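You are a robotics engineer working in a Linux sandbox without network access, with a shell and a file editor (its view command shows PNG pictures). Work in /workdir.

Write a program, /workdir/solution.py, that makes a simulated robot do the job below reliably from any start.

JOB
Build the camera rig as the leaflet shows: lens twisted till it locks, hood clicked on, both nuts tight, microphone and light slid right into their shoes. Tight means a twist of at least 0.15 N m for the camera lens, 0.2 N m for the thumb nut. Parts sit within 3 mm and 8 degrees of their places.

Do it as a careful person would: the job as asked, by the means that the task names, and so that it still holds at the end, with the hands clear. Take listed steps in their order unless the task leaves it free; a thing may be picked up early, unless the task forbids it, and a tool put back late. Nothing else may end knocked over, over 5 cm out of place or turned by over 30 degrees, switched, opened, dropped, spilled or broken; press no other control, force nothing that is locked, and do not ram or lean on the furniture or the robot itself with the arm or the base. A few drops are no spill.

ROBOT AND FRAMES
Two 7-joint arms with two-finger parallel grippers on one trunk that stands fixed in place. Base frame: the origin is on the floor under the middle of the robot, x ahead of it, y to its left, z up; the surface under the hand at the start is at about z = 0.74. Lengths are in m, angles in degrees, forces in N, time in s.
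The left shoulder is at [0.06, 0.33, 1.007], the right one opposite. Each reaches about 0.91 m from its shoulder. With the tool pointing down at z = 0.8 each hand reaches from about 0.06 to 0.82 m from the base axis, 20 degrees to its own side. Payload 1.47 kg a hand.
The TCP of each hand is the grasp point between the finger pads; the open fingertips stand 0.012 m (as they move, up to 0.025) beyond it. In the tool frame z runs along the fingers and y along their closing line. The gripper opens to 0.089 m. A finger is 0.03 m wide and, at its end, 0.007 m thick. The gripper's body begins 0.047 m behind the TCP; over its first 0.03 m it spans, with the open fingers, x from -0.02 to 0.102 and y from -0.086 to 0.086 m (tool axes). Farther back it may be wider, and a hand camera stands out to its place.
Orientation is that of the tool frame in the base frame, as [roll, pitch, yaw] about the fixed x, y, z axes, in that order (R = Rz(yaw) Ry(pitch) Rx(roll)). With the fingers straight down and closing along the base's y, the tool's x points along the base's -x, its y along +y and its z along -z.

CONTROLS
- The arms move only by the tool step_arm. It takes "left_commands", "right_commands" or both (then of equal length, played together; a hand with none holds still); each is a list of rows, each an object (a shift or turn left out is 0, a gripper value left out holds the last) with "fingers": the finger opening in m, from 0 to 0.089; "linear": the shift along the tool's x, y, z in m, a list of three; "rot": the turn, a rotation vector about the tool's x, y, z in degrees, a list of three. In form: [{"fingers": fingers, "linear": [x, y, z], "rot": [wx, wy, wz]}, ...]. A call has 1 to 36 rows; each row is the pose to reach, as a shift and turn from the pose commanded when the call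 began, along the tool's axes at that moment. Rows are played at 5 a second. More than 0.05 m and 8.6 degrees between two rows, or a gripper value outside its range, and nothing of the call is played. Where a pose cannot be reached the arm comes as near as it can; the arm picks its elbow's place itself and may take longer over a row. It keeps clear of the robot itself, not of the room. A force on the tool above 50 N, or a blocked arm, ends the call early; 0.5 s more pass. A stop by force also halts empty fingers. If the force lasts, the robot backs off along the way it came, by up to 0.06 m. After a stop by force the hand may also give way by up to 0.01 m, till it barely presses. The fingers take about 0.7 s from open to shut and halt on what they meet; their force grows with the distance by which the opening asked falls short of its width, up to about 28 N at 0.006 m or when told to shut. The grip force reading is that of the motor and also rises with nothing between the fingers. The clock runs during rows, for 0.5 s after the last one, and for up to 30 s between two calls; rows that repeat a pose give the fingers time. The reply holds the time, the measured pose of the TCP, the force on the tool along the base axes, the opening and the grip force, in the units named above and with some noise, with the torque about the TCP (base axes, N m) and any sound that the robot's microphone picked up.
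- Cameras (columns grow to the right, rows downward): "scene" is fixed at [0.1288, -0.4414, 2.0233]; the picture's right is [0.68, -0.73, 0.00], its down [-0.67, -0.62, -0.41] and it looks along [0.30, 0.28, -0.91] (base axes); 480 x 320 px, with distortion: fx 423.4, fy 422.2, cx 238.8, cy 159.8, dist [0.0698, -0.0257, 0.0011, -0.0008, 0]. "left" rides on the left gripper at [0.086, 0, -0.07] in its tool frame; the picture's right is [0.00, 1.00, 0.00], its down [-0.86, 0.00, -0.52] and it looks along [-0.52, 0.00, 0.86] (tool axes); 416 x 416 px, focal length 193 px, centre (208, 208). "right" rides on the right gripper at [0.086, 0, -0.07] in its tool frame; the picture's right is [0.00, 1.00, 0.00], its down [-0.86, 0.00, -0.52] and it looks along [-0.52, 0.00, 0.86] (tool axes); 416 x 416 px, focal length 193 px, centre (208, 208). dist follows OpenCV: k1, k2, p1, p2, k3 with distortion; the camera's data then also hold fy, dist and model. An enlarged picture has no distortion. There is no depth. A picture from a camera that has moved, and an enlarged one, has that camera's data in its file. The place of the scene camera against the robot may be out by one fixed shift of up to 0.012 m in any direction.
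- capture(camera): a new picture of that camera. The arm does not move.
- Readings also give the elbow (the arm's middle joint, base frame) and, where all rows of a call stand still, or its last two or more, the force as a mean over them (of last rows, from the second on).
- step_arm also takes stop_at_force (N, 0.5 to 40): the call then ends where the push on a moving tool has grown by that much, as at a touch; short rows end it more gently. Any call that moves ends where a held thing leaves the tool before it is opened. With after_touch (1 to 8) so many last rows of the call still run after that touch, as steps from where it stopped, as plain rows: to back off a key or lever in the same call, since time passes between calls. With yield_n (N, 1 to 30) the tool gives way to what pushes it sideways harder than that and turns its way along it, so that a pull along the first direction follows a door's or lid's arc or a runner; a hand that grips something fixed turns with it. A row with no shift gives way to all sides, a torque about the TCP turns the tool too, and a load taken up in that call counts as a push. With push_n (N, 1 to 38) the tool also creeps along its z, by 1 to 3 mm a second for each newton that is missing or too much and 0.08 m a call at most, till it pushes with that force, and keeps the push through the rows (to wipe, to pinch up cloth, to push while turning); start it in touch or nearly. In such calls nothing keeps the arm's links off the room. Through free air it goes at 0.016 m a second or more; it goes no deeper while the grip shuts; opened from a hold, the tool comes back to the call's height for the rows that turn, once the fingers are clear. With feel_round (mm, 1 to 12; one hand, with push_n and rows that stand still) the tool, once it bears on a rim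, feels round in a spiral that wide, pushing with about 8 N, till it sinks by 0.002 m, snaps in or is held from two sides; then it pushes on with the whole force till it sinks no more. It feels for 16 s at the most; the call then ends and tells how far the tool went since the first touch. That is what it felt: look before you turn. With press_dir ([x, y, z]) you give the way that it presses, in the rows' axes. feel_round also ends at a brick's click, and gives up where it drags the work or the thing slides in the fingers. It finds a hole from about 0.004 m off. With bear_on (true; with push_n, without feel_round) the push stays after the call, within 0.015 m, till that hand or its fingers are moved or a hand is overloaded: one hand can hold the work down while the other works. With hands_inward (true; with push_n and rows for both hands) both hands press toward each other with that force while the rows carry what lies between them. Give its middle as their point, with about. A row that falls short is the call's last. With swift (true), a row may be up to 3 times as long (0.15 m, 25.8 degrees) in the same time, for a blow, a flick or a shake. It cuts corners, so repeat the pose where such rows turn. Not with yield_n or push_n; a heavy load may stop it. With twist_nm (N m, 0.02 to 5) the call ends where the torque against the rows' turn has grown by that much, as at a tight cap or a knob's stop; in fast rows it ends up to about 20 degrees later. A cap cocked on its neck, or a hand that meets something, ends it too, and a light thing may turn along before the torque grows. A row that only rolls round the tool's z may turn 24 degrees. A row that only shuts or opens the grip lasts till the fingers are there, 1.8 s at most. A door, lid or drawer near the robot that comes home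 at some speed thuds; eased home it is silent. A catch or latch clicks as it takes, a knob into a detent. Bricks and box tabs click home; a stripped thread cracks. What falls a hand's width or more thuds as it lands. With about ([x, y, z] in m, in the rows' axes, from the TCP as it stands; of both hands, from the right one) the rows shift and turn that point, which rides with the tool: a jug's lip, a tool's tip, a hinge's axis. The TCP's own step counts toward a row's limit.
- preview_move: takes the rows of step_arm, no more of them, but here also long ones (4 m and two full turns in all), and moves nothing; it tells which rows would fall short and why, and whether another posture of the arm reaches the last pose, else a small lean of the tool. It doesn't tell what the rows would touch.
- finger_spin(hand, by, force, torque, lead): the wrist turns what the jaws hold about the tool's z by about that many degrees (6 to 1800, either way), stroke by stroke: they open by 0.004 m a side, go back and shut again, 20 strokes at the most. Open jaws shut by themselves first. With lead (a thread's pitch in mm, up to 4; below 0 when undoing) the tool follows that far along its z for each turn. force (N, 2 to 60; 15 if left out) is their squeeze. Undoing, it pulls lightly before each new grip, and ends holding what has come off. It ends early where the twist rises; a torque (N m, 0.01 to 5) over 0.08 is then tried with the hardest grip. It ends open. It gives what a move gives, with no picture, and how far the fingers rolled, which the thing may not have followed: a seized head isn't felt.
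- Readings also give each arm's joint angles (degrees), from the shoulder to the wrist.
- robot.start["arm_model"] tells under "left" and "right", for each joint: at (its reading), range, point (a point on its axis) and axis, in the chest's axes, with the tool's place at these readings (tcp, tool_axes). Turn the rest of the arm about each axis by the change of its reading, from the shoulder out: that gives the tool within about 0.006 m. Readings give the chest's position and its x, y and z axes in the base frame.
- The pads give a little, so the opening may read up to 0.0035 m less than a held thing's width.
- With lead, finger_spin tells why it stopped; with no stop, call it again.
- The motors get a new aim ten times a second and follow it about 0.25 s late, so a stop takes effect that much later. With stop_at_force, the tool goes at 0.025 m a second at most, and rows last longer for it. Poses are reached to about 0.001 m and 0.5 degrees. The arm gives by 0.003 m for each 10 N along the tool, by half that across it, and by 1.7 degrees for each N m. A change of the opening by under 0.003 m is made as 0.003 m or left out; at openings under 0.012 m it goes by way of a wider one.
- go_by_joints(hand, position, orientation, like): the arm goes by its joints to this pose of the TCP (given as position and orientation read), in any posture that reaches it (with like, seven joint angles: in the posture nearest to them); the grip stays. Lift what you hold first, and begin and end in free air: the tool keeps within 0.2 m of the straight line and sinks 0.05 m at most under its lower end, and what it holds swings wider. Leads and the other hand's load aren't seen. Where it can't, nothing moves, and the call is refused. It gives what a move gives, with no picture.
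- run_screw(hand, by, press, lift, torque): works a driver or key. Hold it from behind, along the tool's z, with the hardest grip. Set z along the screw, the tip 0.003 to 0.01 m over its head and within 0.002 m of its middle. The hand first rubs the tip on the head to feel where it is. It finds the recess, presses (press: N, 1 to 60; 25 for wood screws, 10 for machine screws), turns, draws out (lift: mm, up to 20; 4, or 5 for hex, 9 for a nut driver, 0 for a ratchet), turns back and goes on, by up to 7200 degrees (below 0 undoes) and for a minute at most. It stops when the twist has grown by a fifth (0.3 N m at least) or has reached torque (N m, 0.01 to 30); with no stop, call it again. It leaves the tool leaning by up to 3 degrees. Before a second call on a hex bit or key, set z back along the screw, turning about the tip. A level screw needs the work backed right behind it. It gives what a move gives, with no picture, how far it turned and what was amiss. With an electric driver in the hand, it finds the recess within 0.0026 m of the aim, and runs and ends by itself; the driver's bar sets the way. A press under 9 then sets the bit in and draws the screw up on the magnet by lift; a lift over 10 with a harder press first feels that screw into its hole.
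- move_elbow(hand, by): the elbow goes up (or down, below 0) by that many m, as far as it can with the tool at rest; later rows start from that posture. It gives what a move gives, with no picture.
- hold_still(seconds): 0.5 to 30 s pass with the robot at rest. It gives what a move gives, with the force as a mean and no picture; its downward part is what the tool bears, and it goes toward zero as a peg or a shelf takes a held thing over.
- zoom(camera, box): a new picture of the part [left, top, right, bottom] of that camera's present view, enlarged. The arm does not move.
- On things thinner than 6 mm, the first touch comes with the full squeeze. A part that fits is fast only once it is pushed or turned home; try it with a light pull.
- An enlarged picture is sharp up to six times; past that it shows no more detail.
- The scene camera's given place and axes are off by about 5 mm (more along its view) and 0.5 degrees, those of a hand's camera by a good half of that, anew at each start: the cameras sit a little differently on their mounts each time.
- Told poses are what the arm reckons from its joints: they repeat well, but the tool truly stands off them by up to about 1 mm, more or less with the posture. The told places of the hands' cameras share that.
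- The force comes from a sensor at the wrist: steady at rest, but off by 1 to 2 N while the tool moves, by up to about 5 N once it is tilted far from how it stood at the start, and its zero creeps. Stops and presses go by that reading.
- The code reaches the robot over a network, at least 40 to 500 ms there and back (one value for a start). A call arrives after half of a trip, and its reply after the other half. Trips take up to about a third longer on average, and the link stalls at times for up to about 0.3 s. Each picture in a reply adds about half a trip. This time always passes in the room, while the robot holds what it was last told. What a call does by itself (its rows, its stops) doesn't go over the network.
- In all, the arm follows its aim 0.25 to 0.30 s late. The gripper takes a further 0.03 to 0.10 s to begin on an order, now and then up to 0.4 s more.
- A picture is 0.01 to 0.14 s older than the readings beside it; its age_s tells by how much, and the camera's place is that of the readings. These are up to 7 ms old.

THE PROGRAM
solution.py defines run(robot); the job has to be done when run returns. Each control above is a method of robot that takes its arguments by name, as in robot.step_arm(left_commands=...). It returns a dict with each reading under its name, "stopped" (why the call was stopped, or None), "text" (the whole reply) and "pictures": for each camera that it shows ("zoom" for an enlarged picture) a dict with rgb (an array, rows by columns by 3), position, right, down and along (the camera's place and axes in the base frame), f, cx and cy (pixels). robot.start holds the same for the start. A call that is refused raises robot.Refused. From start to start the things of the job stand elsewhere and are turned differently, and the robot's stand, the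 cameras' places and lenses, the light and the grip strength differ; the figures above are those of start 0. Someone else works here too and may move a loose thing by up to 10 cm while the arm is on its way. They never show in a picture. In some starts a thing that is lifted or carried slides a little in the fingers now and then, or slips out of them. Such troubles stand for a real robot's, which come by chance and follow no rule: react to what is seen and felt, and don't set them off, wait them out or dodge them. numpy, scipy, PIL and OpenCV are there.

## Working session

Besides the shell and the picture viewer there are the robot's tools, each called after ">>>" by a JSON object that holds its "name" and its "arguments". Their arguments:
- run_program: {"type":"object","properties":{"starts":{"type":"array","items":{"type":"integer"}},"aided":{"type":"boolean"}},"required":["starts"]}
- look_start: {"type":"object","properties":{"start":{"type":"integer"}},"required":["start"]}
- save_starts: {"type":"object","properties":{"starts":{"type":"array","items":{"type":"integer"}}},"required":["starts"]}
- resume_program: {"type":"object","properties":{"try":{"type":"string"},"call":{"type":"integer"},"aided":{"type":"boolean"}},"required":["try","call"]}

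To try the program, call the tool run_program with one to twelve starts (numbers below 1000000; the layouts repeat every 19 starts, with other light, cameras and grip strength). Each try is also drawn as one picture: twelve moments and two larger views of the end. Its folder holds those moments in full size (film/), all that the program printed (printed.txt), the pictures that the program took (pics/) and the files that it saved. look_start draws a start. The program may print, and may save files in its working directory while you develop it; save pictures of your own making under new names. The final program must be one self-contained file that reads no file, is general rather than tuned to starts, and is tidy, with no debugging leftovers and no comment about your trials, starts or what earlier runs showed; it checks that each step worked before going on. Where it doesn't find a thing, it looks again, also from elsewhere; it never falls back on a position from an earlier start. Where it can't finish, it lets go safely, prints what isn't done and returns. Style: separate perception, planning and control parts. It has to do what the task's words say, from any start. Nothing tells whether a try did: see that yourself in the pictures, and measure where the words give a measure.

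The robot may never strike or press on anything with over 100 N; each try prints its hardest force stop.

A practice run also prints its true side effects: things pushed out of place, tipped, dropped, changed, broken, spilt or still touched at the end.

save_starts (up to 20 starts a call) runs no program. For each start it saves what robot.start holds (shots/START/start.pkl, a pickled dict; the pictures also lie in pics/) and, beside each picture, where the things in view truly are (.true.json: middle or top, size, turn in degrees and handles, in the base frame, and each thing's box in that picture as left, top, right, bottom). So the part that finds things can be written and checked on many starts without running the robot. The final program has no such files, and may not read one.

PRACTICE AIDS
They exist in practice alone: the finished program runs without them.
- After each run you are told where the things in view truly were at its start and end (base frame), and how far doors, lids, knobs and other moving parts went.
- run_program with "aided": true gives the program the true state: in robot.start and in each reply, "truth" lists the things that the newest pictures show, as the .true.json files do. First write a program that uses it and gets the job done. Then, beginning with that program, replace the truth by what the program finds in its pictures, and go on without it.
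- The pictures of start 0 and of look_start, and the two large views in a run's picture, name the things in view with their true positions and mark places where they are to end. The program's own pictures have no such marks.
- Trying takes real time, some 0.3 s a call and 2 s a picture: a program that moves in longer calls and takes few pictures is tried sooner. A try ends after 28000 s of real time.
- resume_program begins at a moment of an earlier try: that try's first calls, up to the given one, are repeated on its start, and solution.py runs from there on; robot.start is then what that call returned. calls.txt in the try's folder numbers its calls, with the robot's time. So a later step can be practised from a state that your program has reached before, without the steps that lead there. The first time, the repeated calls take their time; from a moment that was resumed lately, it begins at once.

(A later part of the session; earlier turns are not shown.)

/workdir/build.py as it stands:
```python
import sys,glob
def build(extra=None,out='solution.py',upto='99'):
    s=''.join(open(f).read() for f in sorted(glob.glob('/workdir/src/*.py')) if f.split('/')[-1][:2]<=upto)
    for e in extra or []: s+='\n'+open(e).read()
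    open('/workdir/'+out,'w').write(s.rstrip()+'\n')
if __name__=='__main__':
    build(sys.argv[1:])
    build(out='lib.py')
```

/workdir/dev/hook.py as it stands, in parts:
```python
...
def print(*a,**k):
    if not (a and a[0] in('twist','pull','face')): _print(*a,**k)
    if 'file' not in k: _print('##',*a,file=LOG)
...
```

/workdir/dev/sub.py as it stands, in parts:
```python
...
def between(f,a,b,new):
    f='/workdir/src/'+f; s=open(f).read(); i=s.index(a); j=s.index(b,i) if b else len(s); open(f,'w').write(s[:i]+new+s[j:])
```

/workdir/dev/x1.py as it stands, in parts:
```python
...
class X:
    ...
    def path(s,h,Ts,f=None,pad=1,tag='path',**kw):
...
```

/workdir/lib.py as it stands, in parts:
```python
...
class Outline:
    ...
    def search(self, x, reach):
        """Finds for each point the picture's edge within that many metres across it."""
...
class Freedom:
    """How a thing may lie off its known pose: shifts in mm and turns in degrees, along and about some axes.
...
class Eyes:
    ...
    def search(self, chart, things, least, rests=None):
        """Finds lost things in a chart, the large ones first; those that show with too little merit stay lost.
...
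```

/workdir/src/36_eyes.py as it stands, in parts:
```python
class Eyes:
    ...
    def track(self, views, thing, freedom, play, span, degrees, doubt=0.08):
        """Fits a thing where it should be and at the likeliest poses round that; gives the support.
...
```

```bash
cd /workdir && cat src/70_handle.py && cat src/60_arms.py
```

```text
# ======================================================================================
# Control: looking for things, taking them and carrying them
# ======================================================================================

class Handler:
    """Moves the hands about and brings things from where they lie to where they are wanted."""

    def __init__(self, robot):
        self.world = World()
        self.arms = Arms(robot, self.world.hands)
        self.eyes = Eyes(robot, self.world)
        self.planner = Planner(self.world, robot.start)
        self.last_reach = None

    # ---- moving about

    def rise(self, hand):
        """Lifts a hand from where it is into free air, as far as its posture lets it."""
        if hand.pose[2, 3] < GATE_Z - 0.01:
            clear = raised(hand.aim, np.clip(0.86 - hand.aim[2, 3], 0.01, 0.09))
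            self.arms.follow(hand, [clear, self.planner.gate(hand, clear)], stride=0.02)
            self.check_load(hand)

    def back_off(self, hand, distance=0.06):
        self.arms.glide(hand, [hand.aim @ shift(z=-distance)], stride=0.012)

    def withdraw(self, hand):
        """Opens an unladen hand a little and draws it back from whatever it is at."""
        self.arms.set_fingers(hand, min(hand.gap + 0.01, WIDEST))
        self.back_off(hand)

    def travel(self, reach):
        """Takes a hand to the gate of a reach, by way of its home or a middle posture where need be."""
        hand = reach.hand
        self.rise(hand)
        if np.abs(hand.joints - reach.joints).max() < 8 and difference(hand.aim, reach.poses[0])[0] < MM:
            return
        for route in self.planner.routes(reach):
            try:
                for tool, joints in route:
                    self.arms.swing(hand, tool, joints)
            except Refusal:
                continue
            return self.check_load(hand)
        raise Trouble(f"there is no free way for the {hand.name} arm")

    def park(self, hand):
        self.travel(self.planner.homes[hand])

    def make_room(self, hand):
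        """Sends the other hand home; where this one is in its way, it goes home first."""
        try:
            self.park(hand.other)
        except Trouble:
            self.park(hand)
            self.park(hand.other)

    def enter(self, reach, count, alone=True):
        """Takes a hand to the gate of a reach and on through so many of its poses."""
        hand, self.last_reach = reach.hand, reach
        if alone:
            self.make_room(hand)
        self.travel(reach)
        self.arms.glide(hand, reach.poses[:count + 1], stride=0.02, fingers=None if self.world.load(hand) else reach.gap)

    def carry(self, reach, inward):
        """Takes a laden hand to the first of some poses: low over the things if it can, else by the reach's gate."""
        hand, self.last_reach = reach.hand, reach
        self.make_room(hand)
        ways = self.planner.low_ways(hand, inward[0])
        way = next((way for way in ways if self.arms.can_follow(hand, way + inward[1:])), None)
        if not way:
            self.travel(reach)
        self.arms.glide(hand, way or inward[:1], stride=0.02)
        self.check_load(hand)

    def check_load(self, hand):
        thing = self.world.load(hand)
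        if thing and hand.gap < 0.5 * thing.width:
            thing.lose()
            raise Trouble(f"the {thing.name} slipped out of the fingers")

    # ---- looking for things

    def scan(self, near=None):
        """Views of the table from above by the free hands: all of it, or enlarged ones of the part near a point."""
        views = []
        area = None if near is None else (*near[:2], TABLE_Z + 0.03) + 0.15 * np.vstack([np.eye(3)[:2], -np.eye(3)[:2]])
        for hand in self.world.hands:
            for reach in self.planner.stations(hand, near) if not self.world.load(hand) else ():
                self.make_room(hand)
                self.travel(reach)
                if hand.gap < WIDEST - 0.005:
                    self.arms.set_fingers(hand, WIDEST)
                views.append(self.eyes.look(hand, area))
        return views

    def calibrate(self):
        base, views = self.world.base, []
        for hand in self.world.hands[::-1]:
            self.make_room(hand)
            for reach in self.planner.calibration_tour(hand):
                self.travel(reach)
                views.append(self.eyes.look(hand, base.cloud()))
        return self.eyes.calibrate(views)

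    def survey(self):
        """Finds all the parts and the room round them, and measures the hands' cameras on the base."""
        world = self.world
        for _ in range(3):
            views = self.scan()
            self.eyes.search(Chart(views), [world.base], 0.15, 1)
            if world.base.known and self.calibrate():
                break
            world.base.lose()
        else:
            raise Trouble("the base was not found")
        chart = Chart(views)
        self.eyes.search(chart, world.lost(), 0.2, 1)
        for thing in world.lost():
            with contextlib.suppress(Trouble):
                self.find(thing)
        world.clutter, world.bare = chart.room(world.known())

    def find(self, thing):
        """Looks for a lost thing near its last place, then all over the table."""
        for near, least in ((thing.last_seen, 0.33), (None, 0.3), (thing.last_seen, 0.2)):
            if not thing.known:
                views = self.scan(near)
                self.eyes.review(views)
                self.eyes.search(Chart(views, self.world.known()), self.world.lost(), least)
        if not thing.known:
            raise Trouble(f"the {thing.name} was not found")

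    # ---- taking and passing

    def grip(self, thing, hand, grasp):
        """Shuts the fingers on a thing and checks that it is between them."""
        self.arms.set_fingers(hand, 0)
        if abs(hand.gap - grasp.width) > min(0.005, 0.6 * grasp.width):
            self.arms.set_fingers(hand, grasp.opening(0.016))
            self.back_off(hand)
            raise Trouble(f"the fingers did not close on the {thing.name} as expected")

    def close_in(self, hand, tool):
        """The last stretch to a grasp; it ends at a touch."""
        self.arms.touch(hand, tool, 6, 0.005)
        if difference(hand.pose, tool)[0] > 0.004:
            self.back_off(hand, 0.05)
            raise Trouble("a finger touched something on its way in")

    def take_hold(self, thing, reach):
        """Grips a loose thing, measuring it twice on the way."""
        hand, planned = reach.hand, thing.pose
        self.enter(reach, 1)
        for back in (0.04, 0):
            if not self.eyes.locate([self.eyes.look(hand, thing.surroundings())], thing):
                thing.lose()
                raise Trouble(f"the {thing.name} is not where it was")
            tool = thing.pose @ inverse(planned) @ reach.poses[-1]
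            if not self.planner.still_fits(reach, tool):
                raise Trouble(f"the {thing.name} lies otherwise than planned")
            if back:
                self.arms.glide(hand, [tool @ shift(z=-0.085), tool @ shift(z=-back)], stride=0.01)
        self.close_in(hand, tool)
        self.grip(thing, hand, reach.grasp)
        if thing.shape is thing.kind.with_holder:
            self.world.clutter = np.vstack([self.world.clutter, thing.cloud()[thing.cloud()[:, 2] < TABLE_Z + 0.02]])
        thing.take(hand, tool @ inverse(reach.grasp.tool))

    def pick(self, thing, reach):
        self.take_hold(thing, reach)
        self.arms.glide(reach.hand, [raised(reach.hand.aim, 0.03)], stride=0.008)
        self.check_load(reach.hand)

    def inspect_held(self, thing, needed=True):
        """Measures how a thing lies in its hand."""
        hand = thing.carrier
        if not self.eyes.locate_held([self.eyes.look(hand, thing.surroundings())], thing) and needed:
            raise Trouble(f"the {thing.name} does not show in the fingers")

    def hand_over(self, thing, give, take):
        giver, taker = give.hand, take.hand
        self.carry(give, give.poses[-1:])
        self.inspect_held(thing)
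        self.enter(take, 1, alone=False)
        views = [self.eyes.look(hand, thing.surroundings()) for hand in (taker, giver)]
        seen = self.eyes.locate_held(views, thing)
        tool = thing.pose @ take.grasp.tool
        if not seen or clearance(tool, take.gap, gripper_cloud(giver.pose, giver.gap), False) < -0.002:
            raise Trouble(f"the {thing.name} does not lie right for the other hand")
        self.arms.glide(taker, [tool @ shift(z=-0.1), tool @ shift(z=-0.045)], stride=0.012)
        self.close_in(taker, tool)
        self.grip(thing, taker, take.grasp)
        self.arms.set_fingers(giver, give.gap)
        thing.take(taker, tool @ inverse(take.grasp.tool))
        self.back_off(giver, 0.12)

    def bring(self, thing, site, plan=None):
        """Gets a thing into a hand that can take it to a site; gives that hand's reach."""
        for _ in range(6):
            if not thing.carrier and not plan:
                thing.ground()
            plan = plan or self.planner.transfer(thing, site)
            if not plan:
                self.clear_way(thing, site)
                continue
            (pick, meeting, place), plan = plan, None
            if pick:
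                self.pick(thing, pick)
            if meeting:
                self.hand_over(thing, *meeting)
            self.inspect_held(thing, site.exact)
            if np.all(np.less(difference(inverse(thing.local), place.grasp.tool), (0.008, 12))):
                return place
        raise Trouble(f"there is no way to bring the {thing.name} to its place")

    # ---- setting down

    def let_go(self, thing, hand, host=None):
        self.arms.set_fingers(hand, min(thing.width + self.planner.RELEASE_ROOM, WIDEST))
        thing.put(thing.goal() if host else thing.pose, host)
        self.back_off(hand)

    def leave_at(self, thing, hand, where):
        """Lets go of a thing on the table and checks that it stays."""
        self.let_go(thing, hand)
        thing.put(where)
        if not self.eyes.locate([self.eyes.look(hand, thing.surroundings())], thing):
            thing.lose()
            raise Trouble(f"the {thing.name} did not stay where it was set down")

    def set_down(self, thing, site, plan=None):
        """Stands a thing on the table, lowering it till the table bears it.

        Where the arm can't make up for the thing's swinging in the fingers, the table rights it.
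        """
        place = self.bring(thing, site, plan)
        hand = place.hand
        tools = site.tools(Grasp(inverse(thing.local), thing.width), place.twin)
        if not self.planner.postures(hand, tools):
            tools = place.poses[1:]
        self.carry(place, tools)
        weight = max(-hand.force[2], 0)
        for _ in range(3):
            self.arms.touch(hand, raised(tools[-1], -0.006), weight + 3)
            self.check_load(hand)
            if hand.pose[2, 3] < tools[-1][2, 3] + 0.004:
                break
        self.leave_at(thing, hand, site.seat @ place.twin)

    def slide_to(self, thing, site):
        """Slides a loose thing a short way over the table."""
        plan = self.planner.direct(thing, self.planner.holds(thing), site)
        if not plan:
            raise Trouble(f"the {thing.name} can't be taken where it is")
        self.take_hold(thing, plan[0])
        hand, free = thing.carrier, thing.carrier.force
        self.arms.touch(hand, moved(hand.aim, (site.seat - thing.pose)[:3, 3] * (1.1, 1.1, 0)), 20, 0.002)
        self.arms.relax(hand, free)
        self.leave_at(thing, hand, thing.pose)

    def put_down(self, thing):
        """Lowers a held thing onto free table in the attitude that it has, and lets go."""
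        hand = thing.carrier
        self.rise(hand)
        for spot in self.planner.spots(thing)[:1]:
            self.arms.glide(hand, [moved(hand.aim, (*spot - thing.middle()[:2], 0))])
        self.arms.touch(hand, raised(hand.aim, TABLE_Z - 0.005 - thing.cloud()[:, 2].min()), 6, 0.005)
        self.let_go(thing, hand)
        thing.lose()

    def clear_way(self, thing, site):
        """Sets aside what keeps a thing from a site, or else the thing itself, so as to take it another way."""
        blockers = self.planner.blockers(thing, site)
        if not blockers or thing.carrier:
            self.set_aside(thing, None if blockers else site)
        for blocker in blockers:
            self.set_aside(blocker)

    def set_aside(self, thing, onward=None):
        """Moves a thing to a free spot, as upright as may be; best to one from which it can go on to a site."""
        found = onward and self.planner.stopover(thing, onward) or self.planner.stopover(thing)
        if not found:
            raise Trouble(f"there is no place to set the {thing.name} down")
        self.set_down(thing, *found)


# ======================================================================================
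# Control: the arms
# ======================================================================================

class Arms:
    """The robot's calls, in poses of the base frame; every reply updates the hands and counts the catches heard."""

    def __init__(self, robot, hands):
        self.robot, self.hands, self.catches = robot, hands, 0
        self.read(robot.start)
        for hand in hands:
            hand.aim = hand.pose

    def read(self, reading):
        self.reading = reading
        for hand in self.hands:
            rotation = Rotation.from_euler("xyz", reading[hand.name + "_orientation"], degrees=True)
            hand.pose = pose(rotation.as_matrix(), reading[hand.name + "_position"])
            hand.joints = np.array(reading[hand.name + "_joint angles"], float)
            hand.gap = float(np.clip(reading[hand.name + "_finger_gap"], 0, 0.089))
            hand.force = np.array(reading.get(hand.name + "_mean force", reading[hand.name + "_force"]))
            hand.torque = np.array(reading[hand.name + "_ft_torque"])
        self.catches += any(line.startswith("heard") and ("snap" in line or "click" in line)
                            for line in reading["text"].split("\n"))

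    def call(self, control, **arguments):
        try:
            self.read(getattr(self.robot, control)(**arguments))
        except self.robot.Refused as refusal:
            raise Refusal(f"{control} was refused: {refusal}") from refusal
        stopped = self.reading["stopped"]
        for words, meaning in (("passed its limit", "a hand ran into something"), ("left the tool", "it slipped")):
            if words in (stopped or ""):
                for hand in self.hands:
                    hand.aim = hand.pose
                raise Trouble(meaning)
        return stopped

    @staticmethod
    def rows(hand, poses):
        return [{"linear": step[:3, 3].tolist(), "rot": rotation_vector(step).tolist()}
                for step in (inverse(hand.aim) @ p for p in poses)]

    def can_follow(self, hand, poses):
        """Whether the arm, from its present posture, reaches all along a way."""
        with contextlib.suppress(self.robot.Refused):
            reply = self.robot.preview_move(**{hand.name + "_commands": self.rows(hand, poses)})
            return "every row is in reach" in reply["text"]
        return False

    def play(self, hand, poses, fingers=None, **options):
        """Plays one row for each pose; gives why the call stopped, or None."""
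        start, rows = hand.aim, self.rows(hand, poses)
        if fingers is not None:
            rows[0]["fingers"] = float(fingers)
        stopped = self.call("step_arm", **{hand.name + "_commands": rows}, **options)
        if stopped and "row's line" in stopped:
            line = [blend(a, b, s) for a, b in zip([start] + poses, poses) for s in np.linspace(0, 1, 9)]
            hand.aim = min(line, key=lambda p: np.dot(difference(p, hand.pose), (1, MM)))
        elif stopped or "push_n" in options or "out of reach" in self.reading["text"]:
            hand.aim = hand.pose
        else:
            hand.aim = poses[-1]
        return stopped

    def follow(self, hand, poses, stride=0.025, sweep=6.0, fingers=None, **options):
        """Goes along straight lines through the poses, by so many metres and degrees a row at most."""
        rows = []
        for a, b in zip([hand.aim] + poses, poses):
            n = int(max(np.array(difference(a, b)) / (stride, sweep))) + 1
            rows += [blend(a, b, (k + 1) / n) for k in range(n)]
        rows.append(rows[-1])
        for k in range(0, len(rows), 34):
            stopped = self.play(hand, rows[k:k + 34], fingers, **options)
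            if stopped:
                return stopped
        return None

    def glide(self, hand, poses, **options):
        """A move through free air, which has to arrive."""
        stopped = self.follow(hand, poses, **options)
        if not stopped and np.any(np.greater(difference(hand.pose, poses[-1]), (2 * MM, 1))):
            hand.aim = hand.pose
            stopped = self.follow(hand, poses[-1:], **options)
        distance, angle = difference(hand.pose, poses[-1])
        if stopped or distance > 4 * MM or angle > 3:
            hand.aim = hand.pose
            raise Trouble(f"the {hand.name} hand did not get to its pose ({stopped or 'it fell short'})")

    def settle(self, hand, target):
        """Goes to a pose close by as exactly as the arm can."""
        aim = target
        for _ in range(3):
            self.play(hand, [aim] * 2)
            distance, angle = difference(hand.pose, target)
            if distance < 0.5 * MM and angle < 0.3:
                return
            aim = aim @ blend(np.eye(4), inverse(hand.pose) @ target, 0.7)

    def touch(self, hand, target, force, stride=0.004, **options):
        """Goes toward a pose till the push has grown by the force; tells whether it touched."""
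        return bool(self.follow(hand, [target], stride, stop_at_force=force, **options))

    def swing(self, hand, target, joints):
        """Goes to a pose by the joints, into the posture given."""
        angles = Rotation.from_matrix(target[:3, :3]).as_euler("xyz", degrees=True)
        stopped = self.call("go_by_joints", hand=hand.name, position=target[:3, 3].tolist(),
                            orientation=angles.tolist(), like=joints.tolist())
        arrived = not stopped and difference(hand.pose, target)[0] < 4 * MM
        hand.aim = target if arrived else hand.pose
        if not arrived:
            raise Trouble(f"the {hand.name} arm did not get to its pose ({stopped or 'it fell short'})")

    def set_fingers(self, hand, gap):
        self.play(hand, [hand.aim], gap)

    def press(self, hand, direction, force, **options):
        """Presses along a direction of the base frame, standing still."""
        way = hand.aim[:3, :3].T @ direction
        return self.play(hand, [hand.aim] * 5, push_n=force, press_dir=way.tolist(), **options)

    def nudge(self, hand, step):
        """Shifts the aim by a short step and reads the force at rest."""
        aim = moved(hand.aim, step)
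        self.play(hand, [blend(hand.aim, aim, 0.5)] + [aim] * 4)

    def relax(self, hand, free, limit=2.5):
        """Gives way till the force is as it was in free air, so that the hand won't spring when it lets go."""
        for _ in range(6):
            load = hand.force - free
            if np.linalg.norm(load) < limit:
                break
            self.nudge(hand, 0.45 * MM * load)
        if difference(hand.aim, hand.pose)[0] > 3 * MM:
            hand.aim = hand.pose

    def spin(self, hand, degrees, torque, lead):
        """Turns what the jaws hold about the tool's z, stroke by stroke; tells whether it came tight."""
        stopped = self.call("finger_spin", hand=hand.name, by=degrees, torque=torque, lead=lead)
        hand.aim = hand.pose
        if "nothing" in (stopped or ""):
            raise Trouble("the fingers lost what they were turning")
        return "rose to the torque" in (stopped or "")
```

```bash
cd /workdir && cat src/36_eyes.py && cat dev/rf.py && cat dev/mk.py && cat dev/lg.sh && ls runs | tail -30
```

```text
class Eyes:
    """Takes pictures with the hands' cameras and keeps the world's poses true to them."""

    SEEN = 0.5
    NEAR = (2.5, 1.8, 1.2, 0.8)

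    def __init__(self, robot, world):
        self.robot, self.world = robot, world
        for hand in world.hands:
            picture = robot.start["pictures"][hand.name]
            hand.mount = inverse(hand.pose) @ camera_pose(picture)
            hand.tint = np.median(np.asarray(picture["rgb"])[-30:-5, 130:-130], (0, 1)) + 8

    def look(self, hand, points=None):
        """A view from a hand: all of its picture, or an enlarged part that holds the points."""
        if points is None:
            picture = self.robot.capture(camera=hand.name)["pictures"][hand.name]
        else:
            wide = self.robot.start["pictures"][hand.name]
            size = len(wide["rgb"])
            seen = apply(inverse(hand.pose @ hand.mount), points)
            pixels = np.clip(seen[:, :2] / np.maximum(seen[:, 2:], 0.02) * wide["f"] + size / 2, 0, size)
            side = int(np.clip(1.15 * np.ptp(pixels, axis=0).max() + 16, 70, size))
            left, top = (int(v) for v in np.clip((pixels.min(0) + pixels.max(0) - side) / 2, 0, size - side))
            picture = self.robot.zoom(camera=hand.name, box=[left, top, left + side, top + side])["pictures"]["zoom"]
        hand.pose = camera_pose(picture) @ inverse(hand.mount)
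        return View(picture, hand, [(gripper_shape(round(h.gap, 3)), h.pose) for h in self.world.hands])

    def fit(self, views, freedom, reaches=NEAR, align=False):
        """Fits a thing together with what is fitted to it."""
        rigid = [Freedom.seated(t) for t in self.world.riders(freedom.thing)]
        return fit_things(views, [freedom, *rigid], reaches, self.world.known(), align=align)

    def track(self, views, thing, freedom, play, span, degrees, doubt=0.08):
        """Fits a thing where it should be and at the likeliest poses round that; gives the support.

        Another pose has to fit better by the doubt to be believed.
        """
        here, things = thing.pose, [thing] + self.world.riders(thing)
        hits = self.fit(views, freedom(thing, play))[None]
        best, where = support(hits), thing.pose
        needed = best + doubt
        for enough in (0.98, 0.9):
            if needed > enough:
                break
            thing.put(where, thing.carrier)
            moves = likely_moves(views, things, self.world.known(), *freedom(thing, play).moves(span, degrees), 5)
            for start in moves @ where:
                if np.abs(apply(start, thing.kind.cloud) - apply(where, thing.kind.cloud)).max() > 1.5 * MM:
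                    thing.put(start, thing.carrier)
                    self.fit(views, freedom(thing, 2.0))
                    found = support(self.fit(views, freedom(thing, 1.0))[None], len(hits))
                    if found > needed:
                        needed, best, where = found, found, thing.pose
        thing.put(where if best > self.SEEN else here, thing.carrier)
        return best

    def locate(self, views, thing):
        """Measures a thing on the table near its known pose, either way round; tells whether it is there."""
        ways, standing = [], np.abs(thing.pose[2, :3]).argmax()
        reversible = thing.kind.fold == 1 or thing.kind.fold == 2 and standing < 2
        for span, degrees in ((14, 12), (6, 4))[:1 + reversible]:
            found = self.track(views, thing, Freedom.resting, 3.0, span, degrees)
            ways.append((found + likeness(views, thing, self.world.known()), found, thing.pose))
            thing.put(turn_about(thing.middle(), thing.pose[:3, standing], 180) @ thing.pose)
        _, found, where = max(ways, key=lambda way: way[0])
        thing.put(where)
        return found > self.SEEN

    def locate_held(self, views, thing):
        """Measures how a thing lies in the fingers, where it may have slid or swung; tells whether it shows."""
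        doubt = 0.2 if len(views) == 1 else 0.08
        return any(self.track(views, thing, freedom, play, span, degrees, doubt) > self.SEEN + more
                   for freedom, play, span, degrees, more in
                   ((Freedom.held, 0.7, 14, 30, 0), (Freedom.askew, 3.0, 6, 8, 0.1), (Freedom.held, 0.7, 40, 24, 0.15)))

    def locate_rig(self, views):
        """Measures the base with all that is fitted to it, and aligns the views on it; tells whether it shows."""
        base = self.world.base
        base.put(flat_pose(*base.pose[:2, 3], yaw_of(base.pose)))
        seen = self.track(views, base, Freedom.resting, 1.5, 12, 5) > self.SEEN
        if seen:
            self.fit(views, Freedom.resting(base, 0.5), align=True)
        return seen

    def locate_seated(self, views, part):
        """Measures a part at its seat or on its way in; tells whether it shows there."""
        return self.track(views, part, Freedom.seated, 1.5, 24, 8) > self.SEEN

    def review(self, views):
        """Notes which things, of those that some views should show well, are no longer where they were left."""
        base = self.world.base
        near = nearest_views(views, base.middle(), 4)
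        if base.known and len(near) > 1 and not self.locate_rig(near):
            base.lose()
        for thing in self.world.movable():
            near, here = nearest_views(views, thing.middle(), 3), thing.pose
            if len(near) < 2:
                continue
            hits = self.fit(near, (Freedom.seated if thing.fitted else Freedom.resting)(thing, 1.5), (2.5, 2))[None]
            shifted = thing.fitted and not thing.is_home()
            thing.put(here, thing.carrier)
            if len(hits) > 60 and (shifted or support(hits) < 0.45):
                thing.lose()

    def calibrate(self, views):
        """Fits how the cameras truly sit on the hands, from views of the base; tells whether they agree."""
        for reaches in ((13, 10, 7, 4, 3), (4,) + self.NEAR):
            hits = fit_things(views, [Freedom.resting(self.world.base, 5)], reaches, calibrate={v.hand for v in views})
        return support(hits[None]) > 0.68

    def search(self, chart, things, least, rests=None):
        """Finds lost things in a chart, the large ones first; those that show with too little merit stay lost.

        A thing that has been seen before may also lie on others near that place, or at its seat. One that
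        looks the same from both ends is taken to have turned the shorter way.
        """
        for thing in sorted(things, key=lambda t: -t.kind.radius):
            kind, others = thing.kind, self.world.known()
            found = [chart.verify(thing, others, chart.guesses(kind, kind.rests[:rests]))]
            if found[0][0] < 0.6 and thing.last_seen is not None:
                found.append(chart.verify(thing, others, chart.guesses(kind, kind.leanings, thing.last_seen), True))
                if thing.host in others:
                    found.append(chart.verify(thing, others, [(0.8, thing.goal() @ shift(*s * thing.entry))
                                                              for s in (0, 0.5, 1, 1.4)]))
            merit, where = max(found, key=lambda f: f[0])
            if merit > least:
                if kind.mirrored and where[:3, 2] @ (thing.pose[:3, 2] + 0.5 * EZ) < 0:
                    where = where @ kind.end_over
                thing.put(where)
                if thing.host in others and thing.has_entered():
                    thing.put(where, thing.host)
            elif merit and thing.last_seen is None:
                thing.last_seen = apply(where, kind.middle)
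# replay fits offline: rf.py RUN [pattern]
import sys,glob,pickle,time
sys.path.insert(0,'/workdir')
from build import build; build(out='lib.py')
from lib import *
np.set_printoptions(precision=1,suppress=True,linewidth=200)
W=World(); E=Eyes.__new__(Eyes); E.world=W
import json
def tints(D):
    for h in W.hands:
        pic=json.load(open(D+'/pics/000_%s.json'%h.name)); pic['rgb']=cv2.imread(D+'/pics/000_%s.png'%h.name)[...,::-1].copy()
        h.tint=np.median(pic['rgb'][-30:-5, 130:-130], (0, 1)) + 8
def load(f):
    d=pickle.load(open(f,'rb'))
    for h,v in zip(W.hands,d['hands']): h.pose,h.gap,h.mount,h.flaw=v
    H={h.name:h for h in W.hands}
    for n,(c,l,fo,w) in d['things'].items():
        t=W.things[n]; t.carrier=W.things.get(c) or H.get(c); t.local,t.found,t.width=l,fo,w
        if t.fitted: t.local=t.seat
    views=[]; tints(f.split('/fit/')[0])
    for png,told,f,c,hn in d['views']:
        pic=dict(rgb=cv2.imdecode(png,1),f=f,cx=c[0]+0.5,cy=c[1]+0.5,right=told[:3,0],down=told[:3,1],along=told[:3,2],position=told[:3,3])
        views.append(View(pic,H[hn],[(gripper_shape(round(h.gap,3)),h.pose) for h in W.hands]))
    return d,views
def err(t,d):
    c=[(np.linalg.norm(np.array(u['centre'])-t.middle()),u) for k,u in d['truth'] if k==t.name.split()[-1]]
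    return ((t.middle()-min(c,key=lambda c:c[0])[1]['centre'])*1000) if c else np.full(3,np.nan)
_t=Eyes.track
def tr(self,*a):
    r=_t(self,*a); self.sup.append(round(float(r),2)); return r
Eyes.track=tr
if __name__=='__main__':
  rng=np.random.default_rng(0)
  for run in sys.argv[1].split(','):
    for f in sorted(glob.glob('/workdir/runs/%s*/fit/*%s*.pkl'%(run,sys.argv[2] if len(sys.argv)>2 else ''))):
        d,views=load(f); name=d['name']
        if name=='misplacement': continue
        t=W.base if name=='locate_rig' else W.things[d['thing']]
        def go():
            E.sup=[]
            return E.locate_rig(views) if name=='locate_rig' else getattr(E,name)(views,t)
        t0=time.time(); b=t.pose; go(); good=t.pose; dd=difference(b,good)
        out='%s %s %s sup%s moved %.1f/%.1f err%s %.1fs'%(run,f.split('/')[-1][:-4],t.name,E.sup,dd[0]*1000,dd[1],err(t,d),time.time()-t0)
        if len(sys.argv)>3:
            res=[]
            for k in range(int(sys.argv[3])):
                fr=Freedom.held(t) if name=='locate_held' else Freedom.resting(t)
                v=np.zeros(6); v[fr.plane]=rng.uniform(-1,1,3)*(0.008,0.008,np.radians(12 if name=='locate_held' else 3))
                t.put(fr.axes@small_motion(v)@inverse(fr.axes)@good,t.carrier); go()
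                res.append('%.1f/%.0f(%.2f)'%(1000*np.linalg.norm(t.middle()-apply(good,t.kind.middle)),angle_between(t.pose[:3,2],good[:3,2]) if t.kind.round else difference(t.pose,good)[1],max(E.sup)))
                t.put(good,t.carrier)
            out+=' | '+' '.join(res)
        print(out)
import sys,glob,pickle
sys.path.insert(0,'/workdir')
from build import build
a=dict(x.split('=') for x in sys.argv[1:])
res=None
if 'from' in a:
    r,k=a['from'].split(':'); d=glob.glob(f'/workdir/runs/{r}*')[0]; st=pickle.load(open(f'{d}/state{int(k):02d}.pkl','rb'))
    for p in st['start']['pictures'].values(): p['rgb']=[0]*len(p['rgb'])
    st['bare']=st['bare'].astype('float32'); st['clutter']=st['clutter'].astype('float32')
    res=pickle.dumps(st); print('resume',d.split('/')[-1],'call',st['n'])
open('/tmp/cfg.py','w').write(f"import base64,zlib\nRESUME={'zlib.decompress(base64.b64decode(%r))'%__import__('base64').b64encode(__import__('zlib').compress(res)) if res else None}\nUPTO={a.get('upto',99)}\nTRIES={a.get('tries',6)}\n")
build(['/tmp/cfg.py','/workdir/dev/hook.py']+(['/workdir/dev/'+a['x']] if 'x' in a else [])); build(out='lib.py')
#!/bin/bash
# lg.sh RUN FROM TO : compact log
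f=$(ls -d /workdir/runs/$1*|head -1)/log.txt
awk -v a=${2:-0} -v b=${3:-99999} '/^[0-9]+ t/{n=$1} n>=a&&n<=b' $f | grep -v "look zoom\|look capture" | sed 's/  */ /g; s/stopped in row/STOP/; s/ (left hand)//; s/ (right hand)//; s/changed by as much as was asked/force/; s/stop_at_force/saf/' | cut -c1-${W:-200}
039_start9
040_start13
041_start0
041_start16
041_start17
041_start18
042_start20
042_start22
042_start24
042_start25
042_start26
042_start27
042_start29
042_start30
043_start21
043_start24
043_start25
043_start26
043_start32
043_start33
043_start34
043_start37
044_start40
044_start41
044_start43
044_start44
044_start45
044_start49
044_start51
044_start56
```

```bash
cd /workdir/dev && ls ../runs/044_start49/fit | sed -n 1,200p | tr '\n' ' ' ; echo; timeout 500 python3 rf.py 044_start49 30
```

```text
051_locate.pkl 053_locate.pkl 057_locate_held.pkl 063_locate_held.pkl 063_locate_rig.pkl 067_locate_held.pkl 067_locate_rig.pkl 075_locate_rig.pkl 075_locate_seated.pkl 081_locate.pkl 083_locate.pkl 089_locate_held.pkl 093_locate_held.pkl 099_locate_held.pkl 107_locate_held.pkl 107_locate_rig.pkl 111_locate_held.pkl 111_locate_rig.pkl 128_locate_rig.pkl 128_locate_seated.pkl 134_locate.pkl 136_locate.pkl 140_locate_held.pkl 146_locate.pkl 150_locate.pkl 152_locate.pkl 156_locate_held.pkl 162_locate_held.pkl 162_locate_rig.pkl 166_locate_held.pkl 166_locate_rig.pkl 197_locate_rig.pkl 197_locate_seated.pkl 203_locate.pkl 205_locate.pkl 209_locate_held.pkl 219_locate_held.pkl 219_locate_rig.pkl 223_locate_held.pkl 223_locate_rig.pkl 231_locate_held.pkl 231_locate_rig.pkl 256_locate_rig.pkl 256_locate_seated.pkl 261_locate.pkl 263_locate.pkl 267_locate_held.pkl 273_locate_held.pkl 273_locate_rig.pkl 277_locate_held.pkl 277_locate_rig.pkl 287_locate_rig.pkl 287_locate_seated.pkl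 292_locate.pkl 294_locate.pkl 298_locate_held.pkl 304_locate_held.pkl 304_locate_rig.pkl 306_locate_held.pkl 307_locate_held.pkl 316_locate.pkl 320_locate.pkl 322_locate.pkl 326_locate_held.pkl 332_locate_held.pkl 332_locate_rig.pkl 336_locate_held.pkl 336_locate_rig.pkl 344_locate_rig.pkl 344_locate_seated.pkl 349_locate.pkl 351_locate.pkl 355_locate_held.pkl 361_locate_held.pkl 361_locate_rig.pkl 365_locate_held.pkl 365_locate_rig.pkl 376_locate_rig.pkl 376_locate_seated.pkl 381_locate.pkl 383_locate.pkl 387_locate_held.pkl 393_locate.pkl 398_locate.pkl 400_locate.pkl 404_locate_held.pkl 410_locate_held.pkl 410_locate_rig.pkl 414_locate_held.pkl 414_locate_rig.pkl 442_locate_rig.pkl 442_locate_seated.pkl 448_locate.pkl 450_locate.pkl 454_locate_held.pkl 460_locate_held.pkl 460_locate_rig.pkl 464_locate_held.pkl 464_locate_rig.pkl 517_locate_rig.pkl 517_locate_seated.pkl 522_locate.pkl 524_locate.pkl 528_locate_held.pkl 534_locate_held.pkl 534_locate_rig.pkl 538_locate_held.pkl 538_locate_rig.pkl 552_locate_rig.pkl 552_locate_seated.pkl 558_locate.pkl 560_locate.pkl 564_locate_held.pkl 570_locate_held.pkl 570_locate_rig.pkl 574_locate_held.pkl 574_locate_rig.pkl 588_locate_rig.pkl 588_locate_seated.pkl 593_locate.pkl 595_locate.pkl 599_locate_held.pkl 605_locate_held.pkl 605_locate_rig.pkl 609_locate_held.pkl 609_locate_rig.pkl 618_locate_rig.pkl 618_locate_seated.pkl 631_locate_rig.pkl 631_review.pkl 
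044_start49 304_locate_held right grip sup[0.56] moved 25.0/9.3 err[ 3.3 -0.5 10.8] 1.0s
044_start49 304_locate_rig base sup[0.75] moved 0.7/0.2 err[ 1.  -0.6  1.2] 4.3s
044_start49 306_locate_held right grip sup[0.44, 0.47, 0.94] moved 37.4/17.7 err[ 0.9  0.6 -0.1] 1.3s
044_start49 307_locate_held right grip sup[0.43, 0.44, 0.93] moved 37.5/17.7 err[ 0.8  0.6 -0.2] 1.1s
```

```bash
cd /workdir && cat dev/hook.py
```

```text
# ---- development hook
import time, pickle, traceback, sys, os
np.set_printoptions(precision=2,suppress=True,linewidth=200)
NAMES={'rig base':'base','video camera':'camera','battery pack':'battery','top bar':'bar','wooden grip':'grip','shotgun microphone':'microphone','video light':'light','amber filter':'filter','camera lens':'lens','lens hood':'hood','thumb nut':'nut'}
LOG=open('log.txt','w',buffering=1)
def log(*a): print(*a,file=LOG)
_print=print
def print(*a,**k):
    if not (a and a[0] in('twist','pull','face')): _print(*a,**k)
    if 'file' not in k: _print('##',*a,file=LOG)
PV=1
class Spy:
    def __init__(s,r,n=0):
        s.r=r; s.n=n; s.start=r.start; s.Refused=r.Refused; s.truth={}; s.t=0; s.W=None; s.stale={}; s.cpu=time.process_time()
    def __getattr__(s,name):
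        def f(**kw):
            cpu=time.process_time()-s.cpu
            try: L=getattr(s.r,name)(**kw)
            except s.Refused as e:
                log('   REFUSED',name,e); raise
            finally: s.cpu=time.process_time()
            if name=='preview_move':
                log('       preview',L['text'][:150]); s.n+=PV; return L
            s.n+=1; s.last=L
            who=[f.name for f in traceback.extract_stack()[:-1] if f.name not in('call','play','follow','f','run','attempt','<module>','<listcomp>','<lambda>','wrapped','_run_code','_run_module_as_main','__enter__','__exit__')][-3:]
            h=kw.get('hand') or kw.get('camera') or ('left' if 'left_commands' in kw else 'right' if 'right_commands' in kw else None)
            opt={k:v for k,v in kw.items() if k in('stop_at_force','push_n','feel_round','twist_nm','yield_n','by','torque','lead')}
            txt=''
            if 't' in L: s.t=L['t']
            for k in ([h] if h else ['left','right']):
                if k+'_position' in L:
                    txt+=' %s %s F%s g%.1f'%(k[0],np.array(L[k+'_position'])*1000,np.array(L.get(k+'_mean force',L[k+'_force'])),L[k+'_finger_gap']*1000)
            extra=[k[:260] for k in L['text'].split('\n') if ('out of reach' in k or not k.startswith(('left','right','chest','t:','stops so','picture','truth','stopped'))) and name not in('zoom','capture')]
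            st=(L.get('stopped') or '').replace('the force on the tool ','').split('; the commanded')[0][:200]
            log('%d t%.0f%s %s %s'%(s.n,s.t,' cpu%.1f'%cpu if cpu>1 else '','>'.join(who),name if name!='step_arm' else ''),opt or '',txt,st,extra or '')
            for t in L.get('truth') or []:
                k=NAMES.get(t['name'])
                if k and name in('zoom','capture'): s.truth.setdefault(s.n,[]).append((k,t))
            if s.W and name in('zoom','capture'):
                for t in s.W.known():
                    c=[(np.linalg.norm(np.array(u['centre'])-t.middle()),u) for k,u in s.truth.get(s.n,[]) if k==t.name.split()[-1]]
                    if c:
                        d,u=min(c,key=lambda c:c[0]); two=t.name.endswith(('nut','grip')) and len(c)<2 and d>0.105
                        if d>(0.0035 if isinstance(t.carrier,Hand) else 0.007) and not two and abs(d-s.stale.get(t.name,0))>0.002 and s.n>30:
                            s.stale[t.name]=d; log('       STALE',t.name,'in hand' if isinstance(t.carrier,Hand) else '',(t.middle()-u['centre'])*1000,'tilt',u.get('tilt'))
            return L
        return f
def truth_err(t):
    c=[(np.linalg.norm(np.array(u['centre'])-t.middle()),u) for k,u in SPY.truth.get(SPY.n,[]) if k==t.name.split()[-1]]
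    if not c: return ''
    u=min(c,key=lambda c:c[0])[1]
    b=angle_between(t.pose[:3,2],EZ)
    return 'err%s'%((t.middle()-u['centre'])*1000).round(1)+(' TILT %.0f true %s'%(b,u.get('tilt')) if abs(b-u.get('tilt',b))>2.5 else '')
SHOT=[0]
def overlay(views,things,tag):
    ims=[]
    for v in views[:3]:
        im=cv2.resize((255*(v.rgb/255.)**0.75).astype(np.uint8),None,fx=1.5,fy=1.5,interpolation=cv2.INTER_CUBIC)
        for k,t in enumerate(things):
            at=inverse(v.camera)@t.pose
            o=Outline(v,t.shape,lambda x:at,None,[(sh,inverse(v.camera)@w) for sh,w in v.grippers+[(u.shape,u.pose) for u in SPY.W.known() if u is not t]]); o.trace(0)
            for p in o.pixels(0): cv2.circle(im,tuple(int(a) for a in ((p+0.5)*1.5-0.5)*16),12,[(0,255,0),(255,0,255),(0,255,255),(255,255,0)][k%4],-1,cv2.LINE_AA,4)
        ims.append(im)
    os.makedirs('ov',exist_ok=True)
    cv2.imwrite('ov/%03d_%s.jpg'%(SPY.n,tag),np.hstack(ims)[...,::-1])
def watch(name):
    old=getattr(Eyes,name)
    def wrapped(self,views,*a,**k):
        W=SPY.W; thing=a[0] if a else W.base; before=thing.pose; os.makedirs('fit',exist_ok=True); self.sup=[]
        pickle.dump(dict(name=name,thing=thing.name,views=[(cv2.imencode('.png',v.rgb)[1],v.told,v.f,v.centre,v.hand.name) for v in views],
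            hands=[(h.pose,h.gap,h.mount,h.flaw) for h in W.hands],things={n:(getattr(t.carrier,'name',None),t.local,t.found,t.width) for n,t in W.things.items()},truth=SPY.truth.get(SPY.n,[])),open('fit/%03d_%s.pkl'%(SPY.n,name),'wb'))
        r=old(self,views,*a,**k)
        d=difference(before,thing.pose)
        log('      ',name,thing.name,'moved %.1f mm %.1f deg'%(d[0]*1000,d[1]),self.sup,truth_err(thing),np.array(thing.misfit())*(1000,1000,1) if name=='locate_seated' else '')
        if name!='locate_rig' or not r:
            overlay(views,[t for t in W.known() if t.carrier or t in (thing,W.base)],name+'_'+thing.name.replace(' ','_'))
        return r
    setattr(Eyes,name,wrapped)
for n in ('locate','locate_held','locate_rig','locate_seated'): watch(n)
_t=Eyes.track
def trk(self,*a):
    r=_t(self,*a); self.sup.append(round(float(r),2)); return r
Eyes.track=trk; Eyes.sup=[]
_find=Chart.verify
def cf(self,thing,*a):
    r=_find(self,thing,*a); log('       find',thing.name,'%.2f'%r[0],None if r[1] is None else (r[1][:3,3]*1000,round(yaw_of(r[1])),round(r[1][2,2],1))); return r
Chart.verify=cf
_se=Eyes.search
def se(self,chart,things,*a):
    W=SPY.W
    if SPY.n>60:
        os.makedirs('fit',exist_ok=True)
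        tru=[u for n in sorted(SPY.truth) if n>SPY.n-26 for u in SPY.truth[n]]
        pickle.dump(dict(name='search',thing=things[0].name if things else 'base',views=[(cv2.imencode('.png',v.rgb)[1],v.told,v.f,v.centre,v.hand.name) for v in chart.views],grippers=[[(at) for _,at in v.grippers] for v in chart.views],
            hands=[(h.pose,h.gap,h.mount,h.flaw) for h in W.hands],things={n:(getattr(t.carrier,'name',None),t.local,t.found,t.width) for n,t in W.things.items()},truth=tru,clutter=W.clutter,bare=W.bare),open('fit/%03d_search.pkl'%SPY.n,'wb'))
        for t in things: log('       truly',t.name,[(u['centre'],u['yaw'],u.get('tilt')) for k,u in tru if k==t.name.split()[-1]][-2:])
    return _se(self,chart,things,*a)
Eyes.search=se
_rv=Eyes.review; _fit=Eyes.fit
def fit2(self,views,fr,*a,**k):
    r=_fit(self,views,fr,*a,**k)
    if sys._getframe(1).f_code.co_name=='review':
        t=fr.thing; h=r[None]; REV.append('%s %d %.2f%s'%(t.name,len(h),support(h),(np.array(t.misfit())*(1000,1000,1)).round(1) if t.fitted else ''))
    return r
REV=[]
def rv(self,views):
    REV.clear(); W=SPY.W; os.makedirs('fit',exist_ok=True)
    tru=[u for n in sorted(SPY.truth) if n>SPY.n-26 for u in SPY.truth[n]]
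    pickle.dump(dict(name='review',thing=(W.lost()+[W.base])[0].name,views=[(cv2.imencode('.png',v.rgb)[1],v.told,v.f,v.centre,v.hand.name) for v in views],grippers=[[(at) for _,at in v.grippers] for v in views],
        hands=[(h.pose,h.gap,h.mount,h.flaw) for h in W.hands],things={n:(getattr(t.carrier,'name',None),t.local,t.found,t.width) for n,t in W.things.items()},truth=tru,clutter=W.clutter,bare=W.bare),open('fit/%03d_review.pkl'%SPY.n,'wb'))
    a=set(W.lost()); _rv(self,views); log('       review','; '.join(REV))
    if set(W.lost())-a: print('review lost',[t.name for t in set(W.lost())-a])
Eyes.review=rv; Eyes.fit=fit2
_tr=Planner.transfer
def tr(self,thing,*a):
    r=_tr(self,thing,*a)
    if sys._getframe(1).f_code.co_name=='bring': log('       plan',thing.name,r and [(x.hand.name,'tilt %.0f'%angle_between(x.poses[-1][:3,2],-EZ),'tcp',x.grasp.tool[:3,3]*1000,'gap %.0f'%(x.gap*1000)) for x in (r[0],r[2]) if x],r and bool(r[1]))
    return r
Planner.transfer=tr
_lw=Planner.low_ways
def lw(self,hand,target):
    n=0
    for w in _lw(self,hand,target):
        n+=1; log('       low way',[round(p[2,3]*1000) for p in [hand.aim]+w],'turn %.0f'%difference(hand.aim,target)[1]); yield w
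    log('       NO LOW WAY after',n)
Planner.low_ways=lw
def dump(b,k):
    W=b.world
    st=dict(k=k,n=SPY.n,clutter=W.clutter,bare=W.bare,hands=[(h.aim,h.mount,h.flaw) for h in W.hands],things={n:(getattr(t.carrier,'name',None),t.local,t.found,t.width) for n,t in W.things.items()},start={a:SPY.start[a] for a in('arm_model','chest position','pictures')})
    pickle.dump(st,open('state%02d.pkl'%k,'wb')); log('STATE',k,'call',SPY.n)
def restore(b,st):
    W=b.world; W.clutter,W.bare=st['clutter'],st['bare']
    for h,v in zip(W.hands,st['hands']): h.aim,h.mount,h.flaw=v
    for n,(c,l,f,w) in st['things'].items():
        t=W.things[n]; t.carrier=W.things.get(c) or {h.name:h for h in W.hands}.get(c); t.local,t.found,t.width=l,f,w
        if t.fitted: t.local=t.seat; t.done=True
    b.way_made=st['k']>3
def run(robot):
    global SPY
    st=pickle.loads(RESUME) if RESUME else None
    SPY=Spy(robot,st['n'] if st else 0)
    if st: SPY.start={**robot.start,**st['start']}
    b=Builder(SPY); SPY.W=b.world; b.TRIES=TRIES
    t0=time.time()
    try:
        if st: restore(b,st)
        else: b.survey(); b.base_site=b.planner.base_site(); b.world.lost() and print('lost',[t.name for t in b.world.lost()])
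        order=['place_base','battery','camera','make_way']+[t.name for t,_ in b.leaflet[2:]]; seen=set()
        while step:=b.next_step() or b.inspect():
            k=order.index(step[1].__name__ if step[0] is b.world.base else step[0].name)
            if k not in seen: seen.add(k); dump(b,k)
            if k>=UPTO: break
            b.work(*step)
        else:
            dump(b,14); b.leave(); print('BUILT')
        if 'extra' in globals(): extra(b)
    except Trouble as e: print('GAVE UP',e); b.leave()
    except Exception: print('CRASH',traceback.format_exc()[-600:])
    print('real %.0f cpu %.0f'%(time.time()-t0,time.process_time()))
```

```bash
cd /workdir && cat runs/044_*/log.txt runs/043_*/log.txt | grep "locate_held" | python3 -c "
import sys,re,numpy as np,collections
rows=[]
for l in sys.stdin:
    m=re.search(r'locate_held (.*) moved (\S+) mm (\S+) deg \[(.*?)\] err\[(.*?)\]',l)
    if not m: continue
    sup=[float(x) for x in m[4].split(',')]; e=np.linalg.norm([float(x) for x in m[5].split()])
    rows.append((m[1],sup,e,float(m[2])))
print(len(rows))
for lo,hi in((0,.5),(.5,.6),(.6,.7),(.7,.8),(.8,.9),(.9,1.01)):
    r=[x for x in rows if lo<x[1][0]<=hi]
    print(lo,hi,len(r),'err>3:',sum(x[2]>3 for x in r),collections.Counter(x[0] for x in r).most_common(5))
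for x in rows:
    if x[1][0]<0.7 or x[2]>4: print(x[0],x[1],round(x[2],1),x[3],end=' | ')
"
```

```text
612
0 0.5 3 err>3: 3 [('right grip', 3)]
0.5 0.6 3 err>3: 0 [('camera', 2), ('light', 1)]
0.6 0.7 23 err>3: 7 [('microphone', 6), ('bar', 4), ('camera', 3), ('light', 3), ('lens', 2)]
0.7 0.8 123 err>3: 3 [('camera', 35), ('bar', 17), ('lens', 14), ('hood', 12), ('light', 12)]
0.8 0.9 223 err>3: 10 [('hood', 38), ('camera', 32), ('bar', 26), ('lens', 24), ('microphone', 21)]
0.9 1.01 237 err>3: 4 [('left nut', 45), ('battery', 36), ('right nut', 35), ('right grip', 32), ('left grip', 23)]
camera [0.66] 1.6 1.6 | hood [0.64] 2.4 0.5 | bar [0.69] 1.5 0.8 | camera [0.63] 0.6 1.0 | camera [0.53] 1.1 1.6 | right grip [0.47, 0.31] 34.5 0.0 | right grip [0.44, 0.47] 34.5 0.0 | right grip [0.43, 0.44] 34.5 0.0 | lens [0.67] 1.8 0.3 | left grip [0.68] 2.9 0.8 | camera [0.59] 2.1 2.7 | left grip [0.64] 3.3 0.7 | bar [0.65] 1.0 0.1 | right grip [0.68] 2.1 1.1 | bar [0.63] 0.8 0.7 | bar [0.66] 0.7 0.2 | light [0.68] 1.6 2.5 | right nut [0.69] 0.6 0.2 | light [0.69] 2.9 0.7 | light [0.59] 0.4 1.0 | light [0.63] 0.7 0.8 | lens [0.68] 1.9 0.8 | camera [0.62] 2.2 1.5 | microphone [0.89] 10.6 12.0 | microphone [0.89] 9.7 0.2 | microphone [0.69] 10.3 0.7 | microphone [0.65] 10.5 0.2 | microphone [0.89] 9.6 0.5 | microphone [0.7] 10.7 0.4 | microphone [0.67] 10.9 0.3 | microphone [0.9] 10.1 0.5 | microphone [0.89] 10.6 12.9 | microphone [0.89] 10.6 0.2 | microphone [0.68] 10.9 0.8 | microphone [0.66] 10.2 0.2 | 
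```

```bash
cd /workdir && grep -n "locate_held microphone moved 1[0-9]" runs/04[34]_*/log.txt | cut -c1-220; grep -h "^##" runs/044_*/log.txt | cut -c1-150 | sort | uniq -c | sort -rn | head -30
```

```text
runs/043_start37/log.txt:786:       locate_held microphone moved 12.0 mm 0.8 deg [0.89] err[  1.7   0.1 -10.5] TILT 4 true 178 
runs/043_start37/log.txt:872:       locate_held microphone moved 12.9 mm 0.8 deg [0.89] err[  2.   -0.9 -10.4] TILT 1 true 175 
      7 ## BUILT
      5 ## base: there is no place to set the base down
      3 ## left nut: the left nut did not go into its place
      2 ## right grip: the right grip does not show in the fingers
      2 ## lens: the lens did not catch in its mount
      1 ## real 2001 cpu 258
      1 ## real 1925 cpu 249
      1 ## real 1916 cpu 267
      1 ## real 186 cpu 29
      1 ## real 1822 cpu 291
      1 ## real 1763 cpu 238
      1 ## real 1624 cpu 259
      1 ## real 1568 cpu 229
      1 ## hood: the hood is not where it was
      1 ## base: the right hand did not get to its pose (it fell short)
      1 ## bar: the bar is not all the way in
      1 ## GAVE UP giving up on the base
```

```bash
cd /workdir && python3 - <<'E'
import sys; sys.path.insert(0,'dev')
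from sub import *
between('src/36_eyes.py','''        return any(self.track(views, thing, freedom, play, span, degrees, doubt) > self.SEEN + more''','''    def locate_rig''','''        found = self.track(views, thing, Freedom.held, 0.7, 14, 30, doubt)
        if found < 0.62:
            found = self.track(views, thing, Freedom.held, 0.7, 40, 24, max(0.2, 0.65 - found))
        return found > self.SEEN or self.track(views, thing, Freedom.askew, 3.0, 6, 8, doubt) > self.SEEN + 0.1

''')
E
cat dev/sub.py; sed -n '/def locate_held/,/def locate_seated/p' src/36_eyes.py
```

```text
def sub(f,a,b,n=1):
    f='/workdir/src/'+f if '/' not in f else f
    s=open(f).read(); assert a in s,(f,a); open(f,'w').write(s.replace(a,b,n))
def between(f,a,b,new):
    f='/workdir/src/'+f; s=open(f).read(); i=s.index(a); j=s.index(b,i) if b else len(s); open(f,'w').write(s[:i]+new+s[j:])
    def locate_held(self, views, thing):
        """Measures how a thing lies in the fingers, where it may have slid or swung; tells whether it shows."""
        doubt = 0.2 if len(views) == 1 else 0.08
        return any(self.track(views, thing, freedom, play, span, degrees, doubt) > self.SEEN + more
                   for freedom, play, span, degrees, more in
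                   ((Freedom.held, 0.7, 14, 30, 0), (Freedom.askew, 3.0, 6, 8, 0.1), (Freedom.held, 0.7, 40, 24, 0.15)))

    def locate_rig(self, views):
        """Measures the base with all that is fitted to it, and aligns the views on it; tells whether it shows."""
        base = self.world.base
        base.put(flat_pose(*base.pose[:2, 3], yaw_of(base.pose)))
        seen = self.track(views, base, Freedom.resting, 1.5, 12, 5) > self.SEEN
        if seen:
            self.fit(views, Freedom.resting(base, 0.5), align=True)
        return seen

    def locate_seated(self, views, part):Traceback (most recent call last):
  File "<stdin>", line 3, in <module>
  File "/workdir/dev/sub.py", line 5, in between
    f='/workdir/src/'+f; s=open(f).read(); i=s.index(a); j=s.index(b,i) if b else len(s); open(f,'w').write(s[:i]+new+s[j:])
                           ~~~~^^^
FileNotFoundError: [Errno 2] No such file or directory: '/workdir/src/src/36_eyes.py'
```

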